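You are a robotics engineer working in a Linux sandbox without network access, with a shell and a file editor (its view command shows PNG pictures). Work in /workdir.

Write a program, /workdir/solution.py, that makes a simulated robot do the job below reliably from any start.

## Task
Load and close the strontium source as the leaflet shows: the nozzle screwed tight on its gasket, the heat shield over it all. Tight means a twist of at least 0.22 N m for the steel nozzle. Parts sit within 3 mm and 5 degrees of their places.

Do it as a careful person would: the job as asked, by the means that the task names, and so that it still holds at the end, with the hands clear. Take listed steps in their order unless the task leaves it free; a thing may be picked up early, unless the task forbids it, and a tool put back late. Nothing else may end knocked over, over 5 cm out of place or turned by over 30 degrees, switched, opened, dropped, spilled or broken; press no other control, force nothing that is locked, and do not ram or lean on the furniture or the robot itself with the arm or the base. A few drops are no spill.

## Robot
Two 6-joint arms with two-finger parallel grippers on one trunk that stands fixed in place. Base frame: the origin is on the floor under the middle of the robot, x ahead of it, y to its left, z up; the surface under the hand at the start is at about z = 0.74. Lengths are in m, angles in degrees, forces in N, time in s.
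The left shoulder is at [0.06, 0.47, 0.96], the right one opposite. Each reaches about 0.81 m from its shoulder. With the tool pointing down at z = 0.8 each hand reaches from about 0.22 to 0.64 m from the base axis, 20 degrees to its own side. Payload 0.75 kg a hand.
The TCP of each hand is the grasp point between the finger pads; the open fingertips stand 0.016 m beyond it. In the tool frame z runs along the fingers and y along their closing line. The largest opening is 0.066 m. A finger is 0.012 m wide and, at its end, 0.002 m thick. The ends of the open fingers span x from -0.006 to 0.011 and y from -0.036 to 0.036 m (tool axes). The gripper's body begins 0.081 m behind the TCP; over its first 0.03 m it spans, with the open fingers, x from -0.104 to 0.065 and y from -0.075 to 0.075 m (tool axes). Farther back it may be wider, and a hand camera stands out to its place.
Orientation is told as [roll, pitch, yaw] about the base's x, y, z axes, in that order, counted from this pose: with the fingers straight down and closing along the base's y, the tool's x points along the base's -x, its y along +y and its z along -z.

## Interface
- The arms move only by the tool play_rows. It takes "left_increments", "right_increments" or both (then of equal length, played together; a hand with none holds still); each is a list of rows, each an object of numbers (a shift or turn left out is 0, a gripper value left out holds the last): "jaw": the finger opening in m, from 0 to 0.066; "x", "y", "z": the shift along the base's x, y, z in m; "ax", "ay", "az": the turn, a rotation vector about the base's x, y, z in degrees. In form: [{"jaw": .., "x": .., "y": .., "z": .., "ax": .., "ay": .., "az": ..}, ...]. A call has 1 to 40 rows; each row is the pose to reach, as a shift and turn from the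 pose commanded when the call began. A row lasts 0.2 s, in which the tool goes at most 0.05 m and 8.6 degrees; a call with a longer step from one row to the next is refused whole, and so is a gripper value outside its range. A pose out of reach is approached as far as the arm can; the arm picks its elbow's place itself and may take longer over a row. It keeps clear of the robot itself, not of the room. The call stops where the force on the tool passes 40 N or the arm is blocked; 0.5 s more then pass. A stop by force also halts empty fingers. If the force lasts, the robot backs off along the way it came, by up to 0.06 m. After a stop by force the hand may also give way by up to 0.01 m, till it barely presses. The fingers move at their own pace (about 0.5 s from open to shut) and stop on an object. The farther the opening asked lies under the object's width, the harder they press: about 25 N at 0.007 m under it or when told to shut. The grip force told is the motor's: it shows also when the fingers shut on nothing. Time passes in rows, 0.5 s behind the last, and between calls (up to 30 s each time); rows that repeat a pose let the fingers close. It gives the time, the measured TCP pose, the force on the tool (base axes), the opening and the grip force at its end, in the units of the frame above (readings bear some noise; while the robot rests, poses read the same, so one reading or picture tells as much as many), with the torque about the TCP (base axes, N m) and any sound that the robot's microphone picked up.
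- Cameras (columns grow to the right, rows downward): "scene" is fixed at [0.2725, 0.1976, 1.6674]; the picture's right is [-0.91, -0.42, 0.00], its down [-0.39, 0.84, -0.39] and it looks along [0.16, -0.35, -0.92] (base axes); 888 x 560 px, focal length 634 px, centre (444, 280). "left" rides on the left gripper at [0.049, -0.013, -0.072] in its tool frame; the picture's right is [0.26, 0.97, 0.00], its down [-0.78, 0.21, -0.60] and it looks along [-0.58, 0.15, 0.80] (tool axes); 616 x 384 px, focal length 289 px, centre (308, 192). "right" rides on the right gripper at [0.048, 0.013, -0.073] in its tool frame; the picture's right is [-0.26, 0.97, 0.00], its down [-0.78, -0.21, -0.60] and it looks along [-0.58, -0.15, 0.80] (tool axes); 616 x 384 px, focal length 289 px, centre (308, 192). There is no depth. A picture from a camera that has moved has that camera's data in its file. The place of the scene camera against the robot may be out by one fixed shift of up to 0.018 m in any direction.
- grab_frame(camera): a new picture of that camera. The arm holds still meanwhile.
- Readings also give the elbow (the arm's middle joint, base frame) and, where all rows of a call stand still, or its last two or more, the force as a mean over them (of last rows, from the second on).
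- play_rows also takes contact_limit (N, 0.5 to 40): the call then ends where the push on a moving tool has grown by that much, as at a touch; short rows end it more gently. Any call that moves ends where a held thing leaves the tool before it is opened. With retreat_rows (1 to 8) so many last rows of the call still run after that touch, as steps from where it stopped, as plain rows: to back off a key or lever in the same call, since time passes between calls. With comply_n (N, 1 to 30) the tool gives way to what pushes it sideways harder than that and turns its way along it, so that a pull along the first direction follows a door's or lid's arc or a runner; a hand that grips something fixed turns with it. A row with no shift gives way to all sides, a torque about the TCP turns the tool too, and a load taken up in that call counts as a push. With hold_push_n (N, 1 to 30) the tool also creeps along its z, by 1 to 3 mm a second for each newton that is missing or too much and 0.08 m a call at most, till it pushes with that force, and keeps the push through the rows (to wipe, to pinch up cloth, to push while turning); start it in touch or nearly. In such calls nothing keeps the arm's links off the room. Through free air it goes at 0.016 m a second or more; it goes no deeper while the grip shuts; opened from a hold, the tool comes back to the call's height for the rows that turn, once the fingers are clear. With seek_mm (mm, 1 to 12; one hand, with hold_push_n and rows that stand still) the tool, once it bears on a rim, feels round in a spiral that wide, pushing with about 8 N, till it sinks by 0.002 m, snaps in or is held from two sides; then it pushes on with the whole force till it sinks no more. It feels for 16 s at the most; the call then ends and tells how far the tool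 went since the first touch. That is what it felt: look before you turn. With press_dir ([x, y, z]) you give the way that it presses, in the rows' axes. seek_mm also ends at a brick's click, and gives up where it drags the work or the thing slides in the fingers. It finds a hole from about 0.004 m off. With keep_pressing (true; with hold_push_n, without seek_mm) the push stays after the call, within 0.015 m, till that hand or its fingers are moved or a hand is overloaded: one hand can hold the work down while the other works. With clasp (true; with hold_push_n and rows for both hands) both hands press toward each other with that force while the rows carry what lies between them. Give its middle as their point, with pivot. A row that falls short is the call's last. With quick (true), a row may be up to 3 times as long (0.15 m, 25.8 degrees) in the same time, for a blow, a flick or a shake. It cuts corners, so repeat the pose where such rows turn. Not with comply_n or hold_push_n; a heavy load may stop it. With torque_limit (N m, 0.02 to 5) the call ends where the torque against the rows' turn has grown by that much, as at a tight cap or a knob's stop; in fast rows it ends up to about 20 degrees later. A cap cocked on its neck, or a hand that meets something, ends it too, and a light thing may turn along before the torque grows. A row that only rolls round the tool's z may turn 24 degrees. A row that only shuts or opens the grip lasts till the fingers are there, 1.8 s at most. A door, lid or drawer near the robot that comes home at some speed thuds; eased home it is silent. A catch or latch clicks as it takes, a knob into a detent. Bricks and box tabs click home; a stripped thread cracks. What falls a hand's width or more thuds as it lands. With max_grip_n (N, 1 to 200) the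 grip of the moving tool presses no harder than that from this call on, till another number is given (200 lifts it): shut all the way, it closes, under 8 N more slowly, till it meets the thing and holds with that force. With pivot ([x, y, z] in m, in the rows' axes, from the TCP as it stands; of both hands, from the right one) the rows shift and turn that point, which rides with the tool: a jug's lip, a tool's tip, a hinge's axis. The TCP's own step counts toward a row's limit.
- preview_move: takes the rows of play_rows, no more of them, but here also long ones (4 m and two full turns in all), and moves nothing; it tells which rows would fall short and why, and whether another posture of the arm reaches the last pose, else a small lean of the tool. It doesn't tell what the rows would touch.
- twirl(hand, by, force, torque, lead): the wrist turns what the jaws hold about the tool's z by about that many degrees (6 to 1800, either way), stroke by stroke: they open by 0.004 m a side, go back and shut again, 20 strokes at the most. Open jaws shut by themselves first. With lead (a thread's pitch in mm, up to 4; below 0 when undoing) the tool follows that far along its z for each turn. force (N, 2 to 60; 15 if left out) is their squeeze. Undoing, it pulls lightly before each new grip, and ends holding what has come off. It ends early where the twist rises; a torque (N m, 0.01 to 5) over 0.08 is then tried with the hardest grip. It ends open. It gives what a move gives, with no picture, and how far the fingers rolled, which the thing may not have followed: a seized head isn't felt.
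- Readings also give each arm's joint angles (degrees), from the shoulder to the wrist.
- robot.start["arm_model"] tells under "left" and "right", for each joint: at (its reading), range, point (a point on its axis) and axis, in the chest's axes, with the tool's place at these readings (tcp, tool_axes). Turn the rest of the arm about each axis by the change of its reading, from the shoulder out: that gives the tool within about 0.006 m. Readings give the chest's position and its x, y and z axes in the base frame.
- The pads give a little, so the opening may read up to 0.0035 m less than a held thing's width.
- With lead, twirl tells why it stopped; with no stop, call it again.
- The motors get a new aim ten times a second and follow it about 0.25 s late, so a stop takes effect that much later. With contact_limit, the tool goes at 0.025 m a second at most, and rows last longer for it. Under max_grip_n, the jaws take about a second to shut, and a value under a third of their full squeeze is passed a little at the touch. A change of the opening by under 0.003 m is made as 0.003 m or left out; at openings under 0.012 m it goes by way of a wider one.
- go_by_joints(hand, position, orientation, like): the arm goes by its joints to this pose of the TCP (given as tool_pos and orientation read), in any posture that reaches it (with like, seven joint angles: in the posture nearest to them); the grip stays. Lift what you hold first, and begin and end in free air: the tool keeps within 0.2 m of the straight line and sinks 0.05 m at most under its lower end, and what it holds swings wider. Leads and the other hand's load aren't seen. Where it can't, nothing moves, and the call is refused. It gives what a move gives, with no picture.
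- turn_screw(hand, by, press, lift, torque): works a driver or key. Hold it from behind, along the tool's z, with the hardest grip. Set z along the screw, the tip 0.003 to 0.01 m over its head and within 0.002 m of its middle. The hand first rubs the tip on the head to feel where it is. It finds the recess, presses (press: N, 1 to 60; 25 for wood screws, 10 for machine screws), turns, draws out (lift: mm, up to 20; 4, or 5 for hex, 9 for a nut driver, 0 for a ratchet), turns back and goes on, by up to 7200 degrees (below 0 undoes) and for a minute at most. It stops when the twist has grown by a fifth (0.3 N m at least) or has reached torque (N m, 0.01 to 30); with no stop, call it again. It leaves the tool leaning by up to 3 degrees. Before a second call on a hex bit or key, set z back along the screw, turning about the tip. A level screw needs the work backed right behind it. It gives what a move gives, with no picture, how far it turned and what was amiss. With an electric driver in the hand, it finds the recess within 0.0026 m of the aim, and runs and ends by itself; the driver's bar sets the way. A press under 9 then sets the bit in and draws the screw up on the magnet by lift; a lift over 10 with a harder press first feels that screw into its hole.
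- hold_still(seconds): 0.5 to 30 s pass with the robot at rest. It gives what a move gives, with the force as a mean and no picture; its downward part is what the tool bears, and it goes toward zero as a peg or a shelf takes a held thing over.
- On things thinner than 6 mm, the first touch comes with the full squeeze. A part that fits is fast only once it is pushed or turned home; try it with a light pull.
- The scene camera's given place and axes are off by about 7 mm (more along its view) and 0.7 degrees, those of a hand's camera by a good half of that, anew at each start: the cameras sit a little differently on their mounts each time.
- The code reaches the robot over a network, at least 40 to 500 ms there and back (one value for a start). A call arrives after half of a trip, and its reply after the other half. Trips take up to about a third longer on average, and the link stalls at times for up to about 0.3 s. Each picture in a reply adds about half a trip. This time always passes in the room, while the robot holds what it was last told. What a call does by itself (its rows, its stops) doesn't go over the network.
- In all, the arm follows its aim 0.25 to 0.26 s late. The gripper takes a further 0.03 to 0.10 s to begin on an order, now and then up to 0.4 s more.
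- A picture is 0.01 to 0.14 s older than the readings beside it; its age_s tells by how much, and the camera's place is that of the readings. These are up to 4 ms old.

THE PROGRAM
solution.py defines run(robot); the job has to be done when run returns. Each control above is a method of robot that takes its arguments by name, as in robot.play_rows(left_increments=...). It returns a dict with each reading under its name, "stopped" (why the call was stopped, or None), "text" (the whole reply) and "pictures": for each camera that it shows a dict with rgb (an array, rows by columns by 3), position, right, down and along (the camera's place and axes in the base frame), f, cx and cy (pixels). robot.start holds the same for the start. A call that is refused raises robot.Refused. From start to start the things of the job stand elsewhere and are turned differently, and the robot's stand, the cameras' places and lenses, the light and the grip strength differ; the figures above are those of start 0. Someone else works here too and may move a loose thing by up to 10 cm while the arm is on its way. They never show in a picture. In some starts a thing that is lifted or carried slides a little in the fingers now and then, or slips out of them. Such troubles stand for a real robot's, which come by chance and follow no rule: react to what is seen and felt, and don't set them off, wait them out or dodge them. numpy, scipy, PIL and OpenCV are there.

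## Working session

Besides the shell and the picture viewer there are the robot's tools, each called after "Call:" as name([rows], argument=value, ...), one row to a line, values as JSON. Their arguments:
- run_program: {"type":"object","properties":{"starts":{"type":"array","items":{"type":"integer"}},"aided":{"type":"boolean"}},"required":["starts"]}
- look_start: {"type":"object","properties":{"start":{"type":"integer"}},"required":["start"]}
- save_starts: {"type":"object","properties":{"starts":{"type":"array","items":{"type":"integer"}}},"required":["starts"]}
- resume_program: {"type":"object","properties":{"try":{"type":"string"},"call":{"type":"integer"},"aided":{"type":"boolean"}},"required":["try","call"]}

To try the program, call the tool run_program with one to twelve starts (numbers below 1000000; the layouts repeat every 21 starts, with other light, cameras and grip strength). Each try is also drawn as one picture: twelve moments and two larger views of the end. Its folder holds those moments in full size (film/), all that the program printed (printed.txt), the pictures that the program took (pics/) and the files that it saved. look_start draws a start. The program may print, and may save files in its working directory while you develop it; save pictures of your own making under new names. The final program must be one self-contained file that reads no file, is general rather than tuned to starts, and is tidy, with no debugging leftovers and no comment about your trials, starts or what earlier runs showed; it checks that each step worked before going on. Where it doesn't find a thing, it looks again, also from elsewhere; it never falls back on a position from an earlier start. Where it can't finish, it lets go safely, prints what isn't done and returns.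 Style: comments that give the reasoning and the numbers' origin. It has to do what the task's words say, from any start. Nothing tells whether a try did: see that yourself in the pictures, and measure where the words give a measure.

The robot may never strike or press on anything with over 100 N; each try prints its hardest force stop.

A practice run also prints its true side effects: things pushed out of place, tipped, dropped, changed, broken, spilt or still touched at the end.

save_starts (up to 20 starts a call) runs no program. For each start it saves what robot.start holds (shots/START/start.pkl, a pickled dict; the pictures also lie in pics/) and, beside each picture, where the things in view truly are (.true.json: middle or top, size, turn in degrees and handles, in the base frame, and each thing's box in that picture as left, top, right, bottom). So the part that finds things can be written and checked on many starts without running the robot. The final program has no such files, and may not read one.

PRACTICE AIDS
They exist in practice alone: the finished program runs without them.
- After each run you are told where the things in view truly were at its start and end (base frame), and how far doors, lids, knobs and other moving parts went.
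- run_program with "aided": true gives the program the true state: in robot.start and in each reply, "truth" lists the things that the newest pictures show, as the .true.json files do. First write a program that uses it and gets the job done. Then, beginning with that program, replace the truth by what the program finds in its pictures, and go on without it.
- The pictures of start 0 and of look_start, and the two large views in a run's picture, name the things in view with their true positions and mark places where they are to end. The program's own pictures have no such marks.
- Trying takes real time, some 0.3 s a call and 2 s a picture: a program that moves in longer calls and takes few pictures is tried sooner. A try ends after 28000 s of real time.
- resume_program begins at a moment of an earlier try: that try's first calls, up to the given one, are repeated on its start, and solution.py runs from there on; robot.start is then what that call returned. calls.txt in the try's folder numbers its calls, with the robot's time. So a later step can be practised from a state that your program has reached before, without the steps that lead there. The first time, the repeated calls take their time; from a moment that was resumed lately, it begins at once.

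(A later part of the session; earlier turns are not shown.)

```bash
cd /workdir && ls && wc -l src/*.py && cat build.sh && cat src/a_geom.py src/b_arm.py
```

```text
__pycache__
build.sh
dev.py
fake.py
lib0.py
mkres.py
pics
runs
shots
solution.py
src
start0
tmp
   168 src/a_geom.py
   196 src/b_arm.py
   353 src/c_vision.py
    52 src/d_calib.py
   261 src/e_parts.py
   185 src/f_room.py
   111 src/g_plan.py
   341 src/h_job.py
    31 src/hook.py
    54 src/z_exp1.py
    35 src/z_exp2.py
    34 src/z_exp3.py
    32 src/z_exp4.py
    26 src/z_exp5.py
    11 src/z_main.py
    44 src/z_res.py
  1934 total
#!/bin/sh
cd /workdir; cat src/[a-y]_*.py src/$1.py src/hook.py > solution.py; python3 -c "import ast;ast.parse(open('solution.py').read())"
import copy
import itertools
from functools import partial

import cv2
import numpy as np
from scipy.ndimage import map_coordinates
from scipy.sparse.csgraph import dijkstra
from scipy.spatial.transform import Rotation

MM = 0.001
DEG = np.pi / 180
UP = np.array([0.0, 0.0, 1.0])
TABLE = 0.74


class Trouble(Exception):
    """A step has gone wrong; the text says how."""


class Stopped(Trouble):
    """The robot has ended a move early."""


# ---------------------------------------------------------------- geometry
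# Poses are 4 x 4 matrices, lengths are in m and angles in radians.

def frame(place=(0, 0, 0), axes=None):
    pose = np.eye(4)
    pose[:3, 3] = place
    if axes is not None:
        pose[:3, :3] = axes
    return pose


def turn(vector):
    return cv2.Rodrigues(np.asarray(vector, float))[0]


def turn_of(axes):
    return Rotation.from_matrix(axes).as_rotvec()


def about_x(angle):
    c, s = np.cos(angle), np.sin(angle)
    return np.array([[1, 0, 0], [0, c, -s], [0, s, c]])


def about_y(angle):
    c, s = np.cos(angle), np.sin(angle)
    return np.array([[c, 0, s], [0, 1, 0], [-s, 0, c]])


def about_z(angle):
    c, s = np.cos(angle), np.sin(angle)
    return np.array([[c, -s, 0], [s, c, 0], [0, 0, 1]])


def invert(pose):
    return frame(-pose[:3, :3].T @ pose[:3, 3], pose[:3, :3].T)


def carry(pose, points):
    return np.asarray(points) @ pose[:3, :3].T + pose[:3, 3]


def shifted(pose, by):
    return frame(pose[:3, 3] + by, pose[:3, :3])


def nudged(pose, step):
    """The pose shifted by step[:3] and turned about its own origin by step[3:], in base axes."""
    return frame(pose[:3, 3] + step[:3], turn(step[3:6]) @ pose[:3, :3])


def gap(start, end):
    """The step that nudges start into end."""
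    return np.r_[end[:3, 3] - start[:3, 3], turn_of(end[:3, :3] @ start[:3, :3].T)]


def norm(vector):
    return np.linalg.norm(vector, axis=-1)


def unit(vector):
    return vector / np.maximum(norm(vector), 1e-12)[..., None]


def wrap(angle):
    return (angle + np.pi) % (2 * np.pi) - np.pi


def level(azimuth):
    return np.array([np.cos(azimuth), np.sin(azimuth), 0.0])


def bearing(vector):
    return np.arctan2(vector[1], vector[0])


def tilt_of(pose):
    return np.arccos(np.clip(pose[2, 2], -1, 1))


def righted(pose):
    """The pose turned upright by the shortest way."""
    return nudged(pose, np.r_[0, 0, 0, unit(np.cross(pose[:3, 2], UP)) * tilt_of(pose)])


def spread_about(pose, pivot, sigmas):
    """The covariance of a nudge of the pose, from sigmas of shifts along and turns about a pivot frame's axes."""
    axes = pivot[:3, :3]
    effect = np.block([[axes, np.cross(axes.T, pose[:3, 3] - pivot[:3, 3]).T], [np.zeros((3, 3)), axes]]) * sigmas
    return effect @ effect.T


# -------------------------------------------------------------- kinematics
# Link lengths, shoulder places and ranges are those of robot.start["arm_model"]. Six joints move:
# waist, shoulder, elbow, forearm roll, wrist pitch, wrist roll. The left arm reads its waist and its
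# rolls with the opposite sign; here both arms count them alike.

SIDE = {"left": 1, "right": -1}
SHOULDER = {name: np.array([0.06, 0.47 * side, 0.96]) for name, side in SIDE.items()}
UPPER_ARM, CRANK = np.hypot(0.06, 0.3), np.arctan2(0.06, 0.3)
FOREARM, HAND = 0.3, 0.1997
DOWN = np.diag([-1.0, 1.0, -1.0])
FLANGE = np.array([[0.0, 0, 1], [0, 1, 0], [-1, 0, 0]])


def tool_axes(azimuth, lean):
    """Fingers closing level, tips leaning from straight down toward the azimuth."""
    return about_z(azimuth) @ about_y(-lean) @ DOWN


def elbow_of(name, joints):
    return SHOULDER[name] + about_z(joints[0]) @ about_y(joints[1] + CRANK)[:, 2] * UPPER_ARM


def forward(name, joints):
    forearm = about_z(joints[0]) @ about_y(joints[1] + joints[2] - np.pi / 2)
    axes = forearm @ about_x(joints[3]) @ about_y(joints[4]) @ about_x(joints[5]) @ FLANGE
    return frame(elbow_of(name, joints) + forearm[:, 0] * FOREARM + axes[:, 2] * HAND, axes)


def inverse(name, pose):
    """Joints for a tool pose (elbow up, wrist bent down); out of reach, those of the stretched arm."""
    wrist = pose[:3, 3] - pose[:3, 2] * HAND - SHOULDER[name]
    span = min(norm(wrist), UPPER_ARM + FOREARM - 1e-6)
    rise = np.arccos((UPPER_ARM ** 2 + span ** 2 - FOREARM ** 2) / (2 * UPPER_ARM * span))
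    bend = np.arccos((UPPER_ARM ** 2 + FOREARM ** 2 - span ** 2) / (2 * UPPER_ARM * FOREARM))
    waist = bearing(wrist)
    shoulder = np.arctan2(norm(wrist[:2]), wrist[2]) - rise - CRANK
    elbow = np.pi - bend + CRANK
    rest = (about_z(waist) @ about_y(shoulder + elbow - np.pi / 2)).T @ pose[:3, :3] @ FLANGE.T
    return np.array([waist, shoulder, elbow, np.arctan2(rest[1, 0], -rest[2, 0]),
                     np.arccos(np.clip(rest[0, 0], -1, 1)), np.arctan2(rest[0, 1], rest[0, 2])])


def jacobian(name, joints):
    here = forward(name, joints)
    return np.array([gap(here, forward(name, joints + step)) for step in np.eye(6) * 1e-5]).T / 1e-5


def ease(joints):
    """How far (radians) a posture is from the ends of the ranges, a straight elbow and a straight wrist."""
    low = np.array([-120, -60, 27, -150, 14, -168]) * DEG
    high = np.array([120, 67, 160, 150, 120, 168]) * DEG
    return min((joints - low).min(), (high - joints).min())


# ------------------------------------------------------------------ motion

OPEN = 0.066
# How much each joint is used to aim a part sideways, and a safe share of its dead band to skip when it
# turns round. Forearm roll and wrist pitch have the least friction for their lever.
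AIMING = np.array([0.1, 0, 0.1, 1, 1, 0]) ** 2
SLACK = np.array([0, 0, 0, 0.08, 0.15, 0]) * DEG


class Friction:
    """A Kalman filter for how far each joint's aim must lead the joint to move it.

    Friction holds a joint until its aim leaves a dead band. The state is the shift and turn between the
    commanded pose and this program's idea of it (6), the bands' middles (6) and their half widths (6).
    The starting values are typical ones from stepping the joints to and fro; every move refines them.
    """

    def __init__(self, name):
        self.name = name
        self.state = np.r_[0, 0, 5 * MM, 0, 0, 0, np.array([0, -1.1, -0.2, 0, -0.1, 0]) * DEG,
                           np.array([0.15, 1.3, 0.45, 0.2, 0.25, 0.2]) * DEG]
        self.doubt = np.diag(np.r_[[4 * MM] * 3, [0.8 * DEG] * 3, np.array([0.1, 0.6, 0.5, 0.2, 0.3, 0.1]) * DEG,
                                   np.array([0.1, 0.3, 0.2, 0.15, 0.15, 0.15]) * DEG] ** 2)

    def slope(self, joints, way):
        spin = np.eye(6)
        spin[3:, 3:] = forward(self.name, joints)[:3, :3]
        return np.hstack([-np.linalg.solve(jacobian(self.name, joints), spin), np.eye(6), np.diag(way)])

    def lead(self, joints, way):
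        """The lead at which the joints go this way (+1 or -1 each)."""
        return self.slope(joints, way) @ self.state

    def unsettle(self, amount):
        """Sag and friction change with posture and load; amount 1 stands for a wholly new posture."""
        drift = np.r_[np.zeros(6), 0.15, 0.7, 0.7, 0.2, 0.35, 0.15, 0.04, 0.2, 0.12, 0.05, 0.06, 0.04] * DEG
        self.doubt += np.diag(drift ** 2) * min(amount, 1)

    def lose_aim(self):
        self.state[:6] = 0
        self.doubt[:6], self.doubt[:, :6] = 0, 0
        self.doubt[:6, :6] = np.diag([8 * MM] * 3 + [1.5 * DEG] * 3) ** 2

    def learn(self, joints, way, lead, noise):
        """Joints that have just moved freely rest at the edge of their bands."""
        moved = way != 0
        slope = self.slope(joints, way)[moved]
        gain = self.doubt @ slope.T @ np.linalg.inv(slope @ self.doubt @ slope.T + np.diag(noise[moved] ** 2))
        self.state += gain @ (lead[moved] - slope @ self.state)
        self.doubt -= gain @ slope @ self.doubt


class Arm:
    """One arm: its readings, its calibration and moves that allow for the joints' friction."""

    def __init__(self, robot, name):
        self.robot, self.name = robot, name
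        self.zero = np.zeros(6)                  # true joint angle minus its reading
        self.friction = Friction(name)
        self.take(robot.start)
        self.aim = forward(name, self.joints)    # the pose last commanded, which rows count from
        self.jaw = self.width
        self.given_mount = invert(self.aim) @ View(robot.start["pictures"][name]).pose
        self.mount = self.given_mount            # the camera in the tool frame
        self.part = self.hold = None             # the part in the fingers, and its pose in the tool frame

    def take(self, reply):
        """Keep this arm's readings. The joints are worked out from the tool's pose, which has more digits."""
        name = self.name
        axes = Rotation.from_euler("xyz", reply[name + "_orientation"], degrees=True).as_matrix() @ DOWN
        self.joints = inverse(name, frame(reply[name + "_tool_pos"], axes))
        self.force = np.array(reply[name + "_wrist_force"])
        self.torque = np.array(reply[name + "_wrist_torque"])
        self.width = reply[name + "_width"]
        self.squeeze = reply[name + "_finger_force"]
        self.reply = reply

    @property
    def pose(self):
        """Where the tool truly is."""
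        return self.pose_at(self.joints)

    @property
    def lead(self):
        """How far each joint's aim is ahead of its reading."""
        return wrap(inverse(self.name, self.aim) - self.joints)

    def pose_at(self, joints):
        return forward(self.name, joints + self.zero)

    def joints_for(self, pose):
        return inverse(self.name, pose) - self.zero

    def play(self, aims, jaw=None, **options):
        """Command these joint aims, a row each; steps too long for a row are cut up."""
        poses, last = [], inverse(self.name, self.aim)
        for aim in aims:
            count = 1
            while True:
                part = [forward(self.name, last + (aim - last) * (k + 1) / count) for k in range(count)]
                steps = np.array([gap(a, b) for a, b in zip([poses[-1] if poses else self.aim] + part, part)])
                if norm(steps[:, :3]).max() < 0.048 and norm(steps[:, 3:]).max() < 8.3 * DEG:
                    break
                count += 1
            poses += part
            last = aim
        if jaw is not None:
            self.jaw = float(np.clip(jaw, 0, OPEN))
        while poses:
            # A call takes 40 rows, and its rotation vectors must stay well under half a turn.
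            steps = [gap(self.aim, pose) for pose in poses[:40]]
            count = next((k for k, step in enumerate(steps) if norm(step[3:]) > 150 * DEG), len(steps))
            rows = [dict(zip(("x", "y", "z", "ax", "ay", "az"), np.r_[step[:3], step[3:] / DEG].tolist()))
                    for step in steps[:count]]
            if jaw is not None:
                rows[0]["jaw"] = self.jaw
            self.take(self.robot.play_rows(**{self.name + "_increments": rows}, **options))
            if self.reply["stopped"]:
                self.aim = forward(self.name, self.joints)
                self.friction.lose_aim()
                LOG('STOP', self.reply["stopped"])
                raise Stopped("the %s arm was %s" % (self.name, self.reply["stopped"]))
            self.aim, poses = poses[count - 1], poses[count:]

    def follow(self, path, jaw=None, free=True, rest=1, **options):
        """Move through these joint readings. Each joint's aim leads it by its dead band, in the way it goes."""
        start, lead = self.joints, self.lead
        aims, anchor, way, run = [], start.copy(), np.zeros(6), np.zeros(6)
        for joints in path:
            step = np.where(np.abs(joints - anchor) > 0.02 * DEG, joints - anchor, 0)
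            run = np.where(step * way < 0, 0, run) + np.abs(step)
            way, anchor = np.where(step != 0, np.sign(step), way), anchor + step
            before, lead = lead, np.where(way != 0, self.friction.lead(joints, way), lead)
            if not aims and len(path) > 1 and np.abs(lead - before).max() > 0.5 * DEG:
                aims.append(start + lead)        # cross the bands first, so that all joints set off together
            aims.append(joints + lead)
        self.play(aims + aims[-1:] * rest, jaw, **options)
        self.friction.unsettle(np.abs(self.joints - start).max() / (40 * DEG))
        if free:
            went = ((self.joints - start) * way > 0.1 * DEG) | (run > 1.5 * DEG)
            speed = np.abs(path[-1] - (path[-2] if len(path) > 1 else start))
            self.friction.learn(self.joints, way * went, self.lead, 0.04 * DEG + 0.03 * speed)

    def move(self, poses, step, **options):
        """Go through these tool poses in straight lines, by about one step a row."""
        path = []
        for start, end in zip([self.pose] + poses, poses):
            way = gap(start, end)
            count = int(max(1, np.ceil(norm(way[:3]) / step), np.ceil(norm(way[3:]) / (6 * DEG))))
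            path += [self.joints_for(nudged(start, way * (k + 1) / count)) for k in range(count)]
        self.follow(path, **options)

    def thread(self, point, mouth, depth):
        """Lower a point of the tool through a mouth just below it, until it is that deep or meets something.

        From rest the joints stick and then jump, the heavy ones by a millimetre or more. So the light wrist
        joints do the aiming, and the shoulder alone, whose arc is nearly upright here, does the lowering.
        """
        way, stalled = np.zeros(6), 0
        falling = self.friction.lead(self.joints, np.ones(6))[1]     # the lead at which the shoulder goes down
        step = np.eye(6)[1] * max(falling - 0.5 * DEG - self.lead[1], 0)
        for _ in range(60):
            tip, slope = carry(self.pose, point), jacobian(self.name, self.joints + self.zero)
            lever = slope[:3] + np.cross(slope[3:].T, tip - self.pose[:3, 3]).T
            over = tip[2] - mouth[2]
            off = (mouth + lever[:, 1] / lever[2, 1] * max(over, 0) - tip)[:2]
            if over > 1 * MM:
                falling = max(falling, self.lead[1])
            # Leading by 0.8 degrees more than in free air, the shoulder presses with about 3 N.
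            pressing = self.lead[1] > falling + 0.8 * DEG
            stalled += pressing
            LOG('        over %.1f off' % (over / MM), (off / MM).round(2), 'lead %.2f' % ((self.lead[1] - falling) / DEG), self.force)
            if over < -depth or stalled > 4:
                return
            if norm(off) > 0.15 * MM:
                shift = unit(off) * np.clip(norm(off), 0.3 * MM, 0.8 * MM)
                aiming = AIMING * (np.linalg.solve(lever[:2] * AIMING @ lever[:2].T, shift) @ lever[:2])
                before, way = way, np.where(np.abs(aiming) * norm(lever.T) > 0.12 * MM, np.sign(aiming), way)
                step += aiming + SLACK * (way - before)
            if not pressing and (norm(off) < 0.35 * MM or not 0 < over < 4.5 * MM):
                step[1] += 0.13 * DEG
            self.play([inverse(self.name, self.aim) + step])
            step = np.zeros(6)

    def grip(self, force):
        self.set_jaw(0, max_grip_n=force)

    def set_jaw(self, jaw, **options):
        self.play([inverse(self.name, self.aim)] * 2, jaw, **options)

    def look(self):
        view = View(self.robot.grab_frame(camera=self.name)["pictures"][self.name], self)
        self.joints = view.joints.copy()         # the picture's readings are the newest
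        return view
```

```bash
cd /workdir && cat src/c_vision.py src/d_calib.py
```

```text
# ------------------------------------------------------------------ vision

# A finger in the tool frame, with y counted from its inner face; fitted to hand-camera pictures at several
# openings. Its outline there is made of three straight edges (start, direction, length, way out): the ridge
# on the camera's side, the tip and the far edge of the inner face. Two convex pieces cover all of it.
FINGER_EDGES = [((9.6, 2.3, 13.5), (0.2, 0.43, -1), 20, (0.3, 1, 0.3)), ((1, 0, 15.1), (1, 0, 0), 7, (0, 0, 1)),
                ((-1, 0.1, 13.5), (-0.35, 0.1, -1), 34, (-1, 0, 0))]
FINGER_PIECES = [np.array(piece) * MM for piece in (
    [(0, 0, 15.1), (9.3, 0, 15.1), (9.3, 1.9, 15.1), (0, 1.9, 15.1),
     (22, 6, -50), (22, 30, -50), (-23, 6, -50), (-23, 30, -50)],
    [(x, y, z) for x, z in ((18, -30), (26, -42), (29, -52), (25, -62), (-25, -62)) for y in (6, 33)])]


class View:
    """A picture with its camera's pose; that of a hand camera follows the arm's calibration."""

    def __init__(self, picture, arm=None):
        self.rgb = cv2.GaussianBlur(np.asarray(picture["rgb"], np.float32), (0, 0), 0.6)
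        self.focal = picture["f"]
        # The given centre counts from the picture's corner, an index from the first pixel's middle.
        self.centre = np.array([picture["cx"], picture["cy"]]) - 0.5
        self.size = np.array(self.rgb.shape[1::-1])
        self.pose = frame(picture["position"], Rotation.from_matrix(
            np.array([picture["right"], picture["down"], picture["along"]]).T).as_matrix())
        self.arm = arm
        self.screens = []                        # functions that tell which points other things hide from an eye
        self.fingers = np.zeros(self.rgb.shape[:2], np.uint8)
        self.maps = {}                           # the colours, worked out once for all copies of the view
        if arm:
            self.joints, self.width = inverse(arm.name, self.pose @ invert(arm.given_mount)), arm.width
            self.refresh()

    def refresh(self):
        """Take over the arm's present calibration, and mask its fingers."""
        self.tool = self.arm.pose_at(self.joints)
        self.pose = self.tool @ self.arm.mount
        self.fingers[:] = 0
        for bit, side in ((1, -1), (2, 1)):
            mask = np.zeros_like(self.fingers)
            for piece in FINGER_PIECES:
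                corners = self.project(carry(self.tool, (piece + [0, self.width / 2, 0]) * [1, side, 1]))
                cv2.fillConvexPoly(mask, cv2.convexHull(np.round(corners).astype(np.int32)), bit)
            self.fingers |= cv2.dilate(mask, np.ones((5, 5), np.uint8))

    def moved(self, motion):
        """The same picture with its camera's pose corrected."""
        view = copy.copy(self)
        view.pose = motion @ self.pose
        if self.arm:
            view.tool = motion @ self.tool
        return view

    @property
    def eye(self):
        return self.pose[:3, 3]

    def project(self, points):
        seen = (np.asarray(points) - self.eye) @ self.pose[:3, :3]
        return seen[..., :2] / np.maximum(seen[..., 2:], 1e-3) * self.focal + self.centre

    def ray(self, pixels):
        flat = (np.asarray(pixels, float) - self.centre) / self.focal
        return np.concatenate([flat, np.ones_like(flat[..., :1])], -1) @ self.pose[:3, :3].T

    def on_level(self, pixels, height):
        ray = self.ray(pixels)
        return self.eye + ray * ((height - self.eye[2]) / np.minimum(ray[..., 2:], -1e-3))

    def shows(self, points):
        """Which points lie in the picture and not behind a finger or a screen."""
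        pixels = self.project(points)
        clear = ((pixels > 3) & (pixels < self.size - 4)).all(-1)
        if self.arm:
            covered = self.pick(pixels, self.fingers)
            across = carry(invert(self.tool), points)[..., 1]
            for bit, side in ((1, -1), (2, 1)):
                outside = np.maximum(side * across, side * self.arm.mount[1, 3]) > self.width / 2
                clear &= ~(outside & (covered & bit > 0))
        for hides in self.screens:
            clear &= ~hides(points, self.eye)
        return clear

    def sample(self, pixels, image=None):
        image = self.rgb if image is None else image
        where = [pixels[..., 1], pixels[..., 0]]
        if image.ndim == 2:
            return map_coordinates(image, where, order=1, mode="nearest")
        return np.stack([self.sample(pixels, image[..., k]) for k in range(image.shape[2])], -1)

    def pick(self, pixels, image):
        """The nearest pixels' values, zero outside the picture."""
        index = np.clip(pixels + 0.5, 0, self.size - 1).astype(np.int32)
        return image[index[..., 1], index[..., 0]] * (np.abs(pixels - index).max(-1) < 1)

    def grain(self, blur):
        """Edge direction as a complex number of twice the normal's angle, of length 1 on any clear edge."""
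        across, down = (cv2.Sobel(self.rgb, -1, *order) / 8 for order in ((1, 0), (0, 1)))
        field = ((across + 1j * down) ** 2).sum(-1)
        field = field / (np.abs(field) + 60) * (self.fingers == 0)
        return cv2.GaussianBlur(field.real, (0, 0), blur) + 1j * cv2.GaussianBlur(field.imag, (0, 0), blur)

    @property
    def colours(self):
        """How well each pixel fits each colour (0 to 1). The green mat tells the light's cast and strength."""
        if self.maps:
            return self.maps
        red, green, blue = np.moveaxis(np.log(self.rgb + 4), -1, 0)
        warmth, blueness = red - green, blue - green
        mat = (warmth < min(np.percentile(warmth, 4) + 0.12, -0.03)) & (blueness < -0.05) & (green > 3.7)
        if mat.sum() < 500:
            mat = warmth <= np.percentile(warmth, 4)
        # In white light the mat has 0.3 less red and 0.25 less blue than green, on this log scale.
        warmth, blueness = warmth - np.median(warmth[mat]) - 0.3, blueness - np.median(blueness[mat]) - 0.25
        light = green - np.median(green[mat])

        def ramp(value, zero, one):
            return np.clip((value - zero) / (one - zero), 0, 1)

        bare = ramp(warmth, -0.2, -0.1)
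        grey = bare * ramp(warmth, 0.3, 0.15) * ramp(blueness, -0.6, -0.4)
        maps = {"bare": bare, "red": ramp(warmth, 0.3, 0.7) * ramp(blueness + 0.3 * warmth, -0.3, -0.1),
                "copper": ramp(warmth, 0.1, 0.25) * ramp(blueness + 0.3 * warmth, -0.05, -0.2),
                "brass": ramp(warmth, -0.15, 0) * ramp(blueness, -0.4, -0.65), "white": grey * ramp(light, -0.1, 0.3),
                "steel": grey * ramp(light, -0.6, -0.25), "olive": grey * ramp(light, -0.55, -0.15),
                "black": grey * ramp(light, -0.1, -0.4)}
        self.maps.update({colour: fit * (self.fingers == 0) for colour, fit in maps.items()})
        return self.maps


# How the colour changes across an edge, going outward. ANY takes whichever change is strongest.
ANY = (0.0, 0.0, 0.0)
DARK = (0.58, 0.58, 0.58)
BRIGHT = (-0.58, -0.58, -0.58)
WARM = (-1.0, 0.5, 0.5)


def edge(points, along, outward, change):
    """Samples of an edge, a row each: place, direction of the edge, way out of the thing, colour change."""
    return np.hstack([np.broadcast_to(part, np.shape(points)) for part in (points, along, outward, change)])


def circle(centre, radius, count, change=ANY):
    angle = (np.arange(count) + 0.5) * 2 * np.pi / count
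    out = np.c_[np.cos(angle), np.sin(angle), np.zeros(count)]
    return edge(np.asarray(centre) + radius * out, np.cross(UP, out), out, change)


def flanks(eye, radius, low, high, count, change=ANY):
    """The two lines where the sight grazes an upright cylinder."""
    if norm(eye[:2]) < radius * 1.05:
        return np.zeros((0, 12))
    heights = (low + (high - low) * (np.arange(count) + 0.5) / count)[:, None] * UP
    outs = [level(bearing(eye) + side * np.arccos(radius / norm(eye[:2]))) for side in (-1, 1)]
    return np.vstack([edge(heights + radius * out, UP, out, change) for out in outs])


def behind(points, eye, radius, low, high, centre=(0, 0)):
    """Which points an upright cylinder hides from the eye."""
    sight = eye - points
    start = points[..., :2] - centre
    rise = np.where(np.abs(sight[..., 2]) < 1e-9, 1e-9, sight[..., 2])
    ends = np.clip([(low - points[..., 2]) / rise, (high - points[..., 2]) / rise], 0, 1)
    first, last = ends.min(0), ends.max(0)
    nearest = np.clip(-(start * sight[..., :2]).sum(-1) / ((sight[..., :2] ** 2).sum(-1) + 1e-12), first, last)
    return (last > first + 1e-4) & (norm(start + nearest[..., None] * sight[..., :2]) < radius)


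def outline(view, shape, pose):
    """A shape's visible edge samples in a view: points in the base frame, pixels, outward normals, changes."""
    rows = shape(carry(invert(pose), view.eye))
    points = carry(pose, rows[:, :3])
    pixels = view.project(points)
    along = unit(view.project(points + rows[:, 3:6] @ pose[:3, :3].T * 1e-4) - pixels)
    normals = np.c_[along[:, 1], -along[:, 0]]
    out = view.project(points + rows[:, 6:9] @ pose[:3, :3].T * 1e-4) - pixels
    normals *= np.where((out * normals).sum(1) < 0, -1, 1)[:, None]
    keep = view.shows(points)
    return points[keep], pixels[keep], normals[keep], rows[keep, 9:]


def find_edges(view, pixels, normals, changes, reach):
    """How far along its normal each sample's edge lies (pixels), and whether there is one."""
    steps = np.arange(-reach - 1, reach + 1.01, 0.5)
    colours = view.sample(pixels[:, None] + steps[:, None] * normals[:, None])
    slope, steps = colours[:, 2:] - colours[:, :-2], steps[1:-1]
    score = np.where(changes.any(1)[:, None], (slope * changes[:, None]).sum(-1), norm(slope))
    peak = np.zeros_like(score)
    peak[:, 1:-1] = score[:, 1:-1] * (score[:, 1:-1] >= np.maximum(score[:, 2:], score[:, :-2]))
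    best = np.clip((peak * np.exp(-0.5 * (steps / reach) ** 2)).argmax(1), 1, len(steps) - 2)
    index = np.arange(len(pixels))
    before, top, after = (score[index, best + k] for k in (-1, 0, 1))
    offset = steps[best] + 0.25 * (before - after) / np.minimum(before - 2 * top + after, -1e-6)
    return offset, peak[index, best] > 5      # grain alone changes by less than 5 grey levels a pixel


def edge_scores(view, shape, pose, shifts, grain):
    """For each shift of the pose, how well the picture's edges run along the shape's (about 0 to 1)."""
    points, _, normals, _ = outline(view, shape, pose)
    if not len(points):
        return np.zeros(len(shifts))
    facing = (normals[:, 0] - 1j * normals[:, 1]) ** 2
    return np.concatenate([(view.pick(view.project(points + part[:, None]), grain) * facing).real.mean(1)
                           for part in np.array_split(shifts, len(shifts) // 2000 + 1)])


def peaks(places, scores, apart, count):
    """The indices of the best scores whose places lie well apart."""
    scores, best = np.array(scores), []
    while len(best) < count and np.isfinite(scores.max()):
        best.append(scores.argmax())
        scores[norm(places - places[best[-1]]) < apart] = -np.inf
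    return best


def grid(radius, step):
    """Level shifts that fill a disc."""
    line = np.arange(-np.ceil(radius / step), np.ceil(radius / step) + 1) * step
    shifts = np.stack(np.meshgrid(line, line, [0.0]), -1).reshape(-1, 3)
    return shifts[norm(shifts) <= radius + 1e-9]


class Fit:
    """A fitted pose, its information matrix, and the share of the shape's edges found where they belong."""

    def __init__(self, pose, information, share, count):
        self.pose, self.information, self.share, self.count = pose, information, share, count

    @property
    def place(self):
        return self.pose[:3, 3]


def fit_shape(views, shape, pose, spread, reaches=(6, 4, 3, 2, 2), expected=None):
    """Move a shape until its edges lie on those of the pictures.

    spread: how far each of the six parts of the pose may be from the expected pose (one sigma).
    """
    expected = pose if expected is None else expected
    prior = np.diag(1 / np.square(spread)) if np.ndim(spread) == 1 else np.linalg.inv(spread)
    for reach in reaches:
        slopes, offsets, total = [np.zeros((0, 6))], [np.zeros(0)], 0
        for view in views:
            points, pixels, normals, changes = outline(view, shape, pose)
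            if len(points):
                offset, found = find_edges(view, pixels, normals, changes, reach)
                pull = np.stack([((view.project(points + step) - pixels) * normals).sum(1)
                                 for step in np.eye(3) * 1e-5], 1) / 1e-5
                slopes.append(np.hstack([pull, np.cross(points - pose[:3, 3], pull)])[found])
                offsets.append(offset[found])
                total += len(points)
        slope, offset = np.vstack(slopes), np.concatenate(offsets)
        # Neighbouring samples share their errors, so each counts as if it were a pixel or more off.
        sigma, step, away = max(1.0, reach / 2), np.zeros(6), gap(expected, pose)
        for scale in (reach, reach / 2, reach / 4, reach / 4, reach / 4):
            weight = 1 / (1 + ((offset - slope @ step) / scale) ** 2) / sigma ** 2
            information = slope.T * weight @ slope
            step = np.linalg.solve(information + prior, slope.T * weight @ offset - prior @ away)
        pose = nudged(pose, step)
    good = (np.abs(offset - slope @ step) < 0.8).sum()
    return Fit(pose, information, good / max(total, 1), total)


def finger_shape(width):
    rows = []
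    for start, direction, length, outward in FINGER_EDGES:
        points = (np.array(start) + np.outer(np.linspace(0, length, 4 + length // 2), direction)) * MM + [0, width / 2, 0]
        for mirror in ([1, -1, 1], [1, 1, 1]):
            rows.append(edge(points * mirror, unit(np.multiply(direction, mirror)), np.multiply(outward, mirror), ANY))
    return lambda eye: np.vstack(rows)


def fit_fingers(view, search):
    """Fit the empty fingers in a hand camera's view; the fit's pose is the tool's."""
    bare, shape, pose = copy.copy(view), finger_shape(view.width), view.tool
    bare.fingers = np.zeros_like(view.fingers)
    if search:
        # A camera sits up to 9 mm across its line of sight and 16 mm along it from its given place.
        shifts = np.vstack([grid(10 * MM, 0.8 * MM) + depth * MM * UP for depth in range(-16, 17)]) @ view.pose[:3, :3].T
        pose = shifted(pose, shifts[edge_scores(bare, shape, pose, shifts, bare.grain(1.5)).argmax()])
    return fit_shape([bare], shape, pose, [2 * MM] * 3 + [0.4 * DEG] * 3, (4, 3, 2, 2))


# ------------------------------------------------------------------ source
# Sizes measured in calibrated hand-camera pictures. The source's frame lies in the middle of the
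# copper body's top face, its y axis through the two heater holes.

BODY_RADIUS, BODY_HEIGHT, BODY_TOP = 35 * MM, 36.3 * MM, TABLE + 74 * MM
NECK_RADIUS, NECK_HEIGHT, BORE_RADIUS = 13.35 * MM, 14.2 * MM, 9.2 * MM
HOLES = np.array([[0, -27.25, 0], [0, 27.25, 0]]) * MM
FLANGE_RADIUS, PLATE_RADIUS, PLATE_HEIGHT = 51.5 * MM, 85 * MM, 16 * MM
DOTS = np.array([46 * MM * level(k * np.pi / 4) - BODY_HEIGHT * UP for k in range(8)])


def source_shape(eye, marks=True):
    """The source's edges; without its marks (holes and dots) it looks the same however it is turned."""
    foot = circle(-BODY_HEIGHT * UP, BODY_RADIUS, 50, WARM)
    flange = np.vstack([circle(-BODY_HEIGHT * UP, FLANGE_RADIUS, 40)] + [circle(dot, 3 * MM, 8, DARK) for dot in DOTS if marks])
    rows = np.vstack([circle((0, 0, 0), BODY_RADIUS, 60), foot[((eye - foot[:, :3]) * foot[:, 6:9]).sum(1) > 0],
                      flanks(eye, BODY_RADIUS, -BODY_HEIGHT, 0, 6, WARM),
                      flange[~behind(flange[:, :3], eye, BODY_RADIUS + 1.5 * MM, -BODY_HEIGHT, 0)]]
                     + [circle(hole, 4.05 * MM, 10, DARK) for hole in HOLES if marks])
    rows = rows[~behind(rows[:, :3], eye, NECK_RADIUS + 1.5 * MM, 0, NECK_HEIGHT)]
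    return np.vstack([rows, circle(NECK_HEIGHT * UP, NECK_RADIUS, 24), circle(NECK_HEIGHT * UP, BORE_RADIUS, 18, DARK)])


def plain_source_shape(eye):
    return source_shape(eye, marks=False)


def source_turn(view, pose):
    """Turn the source's pose about its axis until the two holes and the flange's dots fall on dark spots."""
    grey = view.rgb.mean(-1)
    size = 3 * MM / norm(pose[:3, 3] - view.eye) * view.focal
    spots = cv2.GaussianBlur(grey, (0, 0), size * 0.5) - cv2.GaussianBlur(grey, (0, 0), size * 1.5)

    def darkness(angle):
        turned = pose @ frame(axes=about_z(angle))
        eye, marks = carry(invert(turned), view.eye), np.vstack([HOLES, HOLES, DOTS])
        marks = marks[~behind(marks, eye, BODY_RADIUS, -BODY_HEIGHT, 0) & ~behind(marks, eye, NECK_RADIUS, 0, NECK_HEIGHT)]
        return view.sample(view.project(carry(turned, marks)), spots).sum()

    return pose @ frame(axes=about_z(min(np.arange(-90, 90, 1.5) * DEG, key=darkness)))


def first_source_fit(view, pose):
    """Fit the source in a view whose camera may still be centimetres and several degrees off."""
    sight = pose[:3, 3] - view.eye
    across = grid(0.06, 0.008 * norm(sight)) @ view.pose[:3, :3].T
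    shifts = np.vstack([across + sight * farther for farther in np.arange(-0.15, 0.16, 0.03)])
    scores = edge_scores(view, plain_source_shape, pose, shifts, view.grain(2.0))
    fits = []
    for index in peaks(shifts, scores, 0.008, 8):
        start = fit_shape([view], plain_source_shape, shifted(pose, shifts[index]), [0.01] * 3 + [4 * DEG] * 3,
                          (6, 5, 4, 3)).pose
        fits.append(fit_shape([view], source_shape, source_turn(view, start), [0.01] * 3 + [5 * DEG] * 3))
    return max(fits, key=lambda fit: fit.share)


def source_from_above(view):
    """Find the source in the scene picture, anywhere that the hands can work."""
    red, green, blue = np.moveaxis(view.rgb, -1, 0)
    copper = np.clip((red - green) / (red + 20) / 0.25, 0, 1) * np.clip(((red - blue) / (red + 20) - 0.3) / 0.2, 0, 1)
    grain, best = view.grain(1.0), []
    for tile in grid(0.3, 0.08) + [0.47, 0, BODY_TOP]:
        shifts = grid(0.06, 2 * MM)
        scores = edge_scores(view, plain_source_shape, frame(tile), shifts, grain)
        ring = circle(tile, 25 * MM, 16)[:, :3]
        scores += 0.3 * view.pick(view.project(ring + shifts[:, None]), copper).mean(1)
        best.append((scores.max(), tile + shifts[scores.argmax()]))
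    score, place = max(best, key=lambda found: found[0])
    return source_turn(view, frame(place)), score


# ------------------------------------------------------------- calibration

# How far the joints may be from their readings (one sigma): the wrist's rolls are off the most.
ZERO_SPREAD = np.array([1.5, 1.0, 1.0, 3.0, 2.0, 4.0]) * DEG
MOUNT_SPREAD = np.array([4 * MM] * 3 + [0.25 * DEG] * 3)
# The source's height is known; the scene camera tells its place and turn only roughly.
SOURCE_SPREAD = np.array([0.03, 0.03, 0.5 * MM, 10 * DEG])


class Calibration:
    """Finds the joints' offsets, the cameras' mounts and the source's pose from views of source and fingers."""

    def __init__(self, arms, source):
        self.arms, self.sights = arms, []
        self.source = source
        self.values = np.r_[source[:2, 3], BODY_TOP, bearing(source[:3, 0]), np.zeros(24)]
        self.expected = self.values.copy()

    def add(self, view, fit, fingers=False):
        spin = np.kron(np.eye(2), view.pose[:3, :3].T)
        # The readings' rounding and the joints' creep add about 0.2 mm and 0.08 degrees to each view.
        spread = np.linalg.inv(spin @ fit.information @ spin.T + np.eye(6)) + np.diag([0.2 * MM] * 3 + [0.08 * DEG] * 3) ** 2
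        self.sights.append((view.arm, None if fingers else view.joints, invert(view.pose) @ fit.pose,
                            np.linalg.cholesky(np.linalg.inv(spread)).T))

    def unpack(self, values):
        parts = {arm: values[4 + 12 * k:16 + 12 * k] for k, arm in enumerate(self.arms)}
        return frame(values[:3], about_z(values[3])), parts

    def misses(self, values):
        source, parts = self.unpack(values)
        from_tool = {arm: invert(nudged(arm.given_mount, part[6:])) for arm, part in parts.items()}
        rows = []
        for arm, joints, seen, white in self.sights:
            in_tool = np.eye(4) if joints is None else invert(forward(arm.name, joints + parts[arm][:6])) @ source
            rows.append(white @ gap(seen, from_tool[arm] @ in_tool))
        return np.concatenate(rows)

    def solve(self):
        """Gauss-Newton steps, in which views that disagree with the rest count less and less."""
        prior = np.diag(np.r_[SOURCE_SPREAD, ZERO_SPREAD, MOUNT_SPREAD, ZERO_SPREAD, MOUNT_SPREAD] ** -2.0)
        for tolerance in (1e3, 30, 6, 3, 3):
            miss = self.misses(self.values)
            slope = np.array([self.misses(self.values + step) - miss for step in np.eye(28) * 1e-6]).T / 1e-6
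            weight = 1 / (1 + (miss / tolerance) ** 2)
            self.values = self.values - np.linalg.solve(slope.T * weight @ slope + prior,
                                                        slope.T * weight @ miss + prior @ (self.values - self.expected))
        self.source, parts = self.unpack(self.values)
        for arm, part in parts.items():
            arm.zero, arm.mount = part[:6], nudged(arm.given_mount, part[6:])
```

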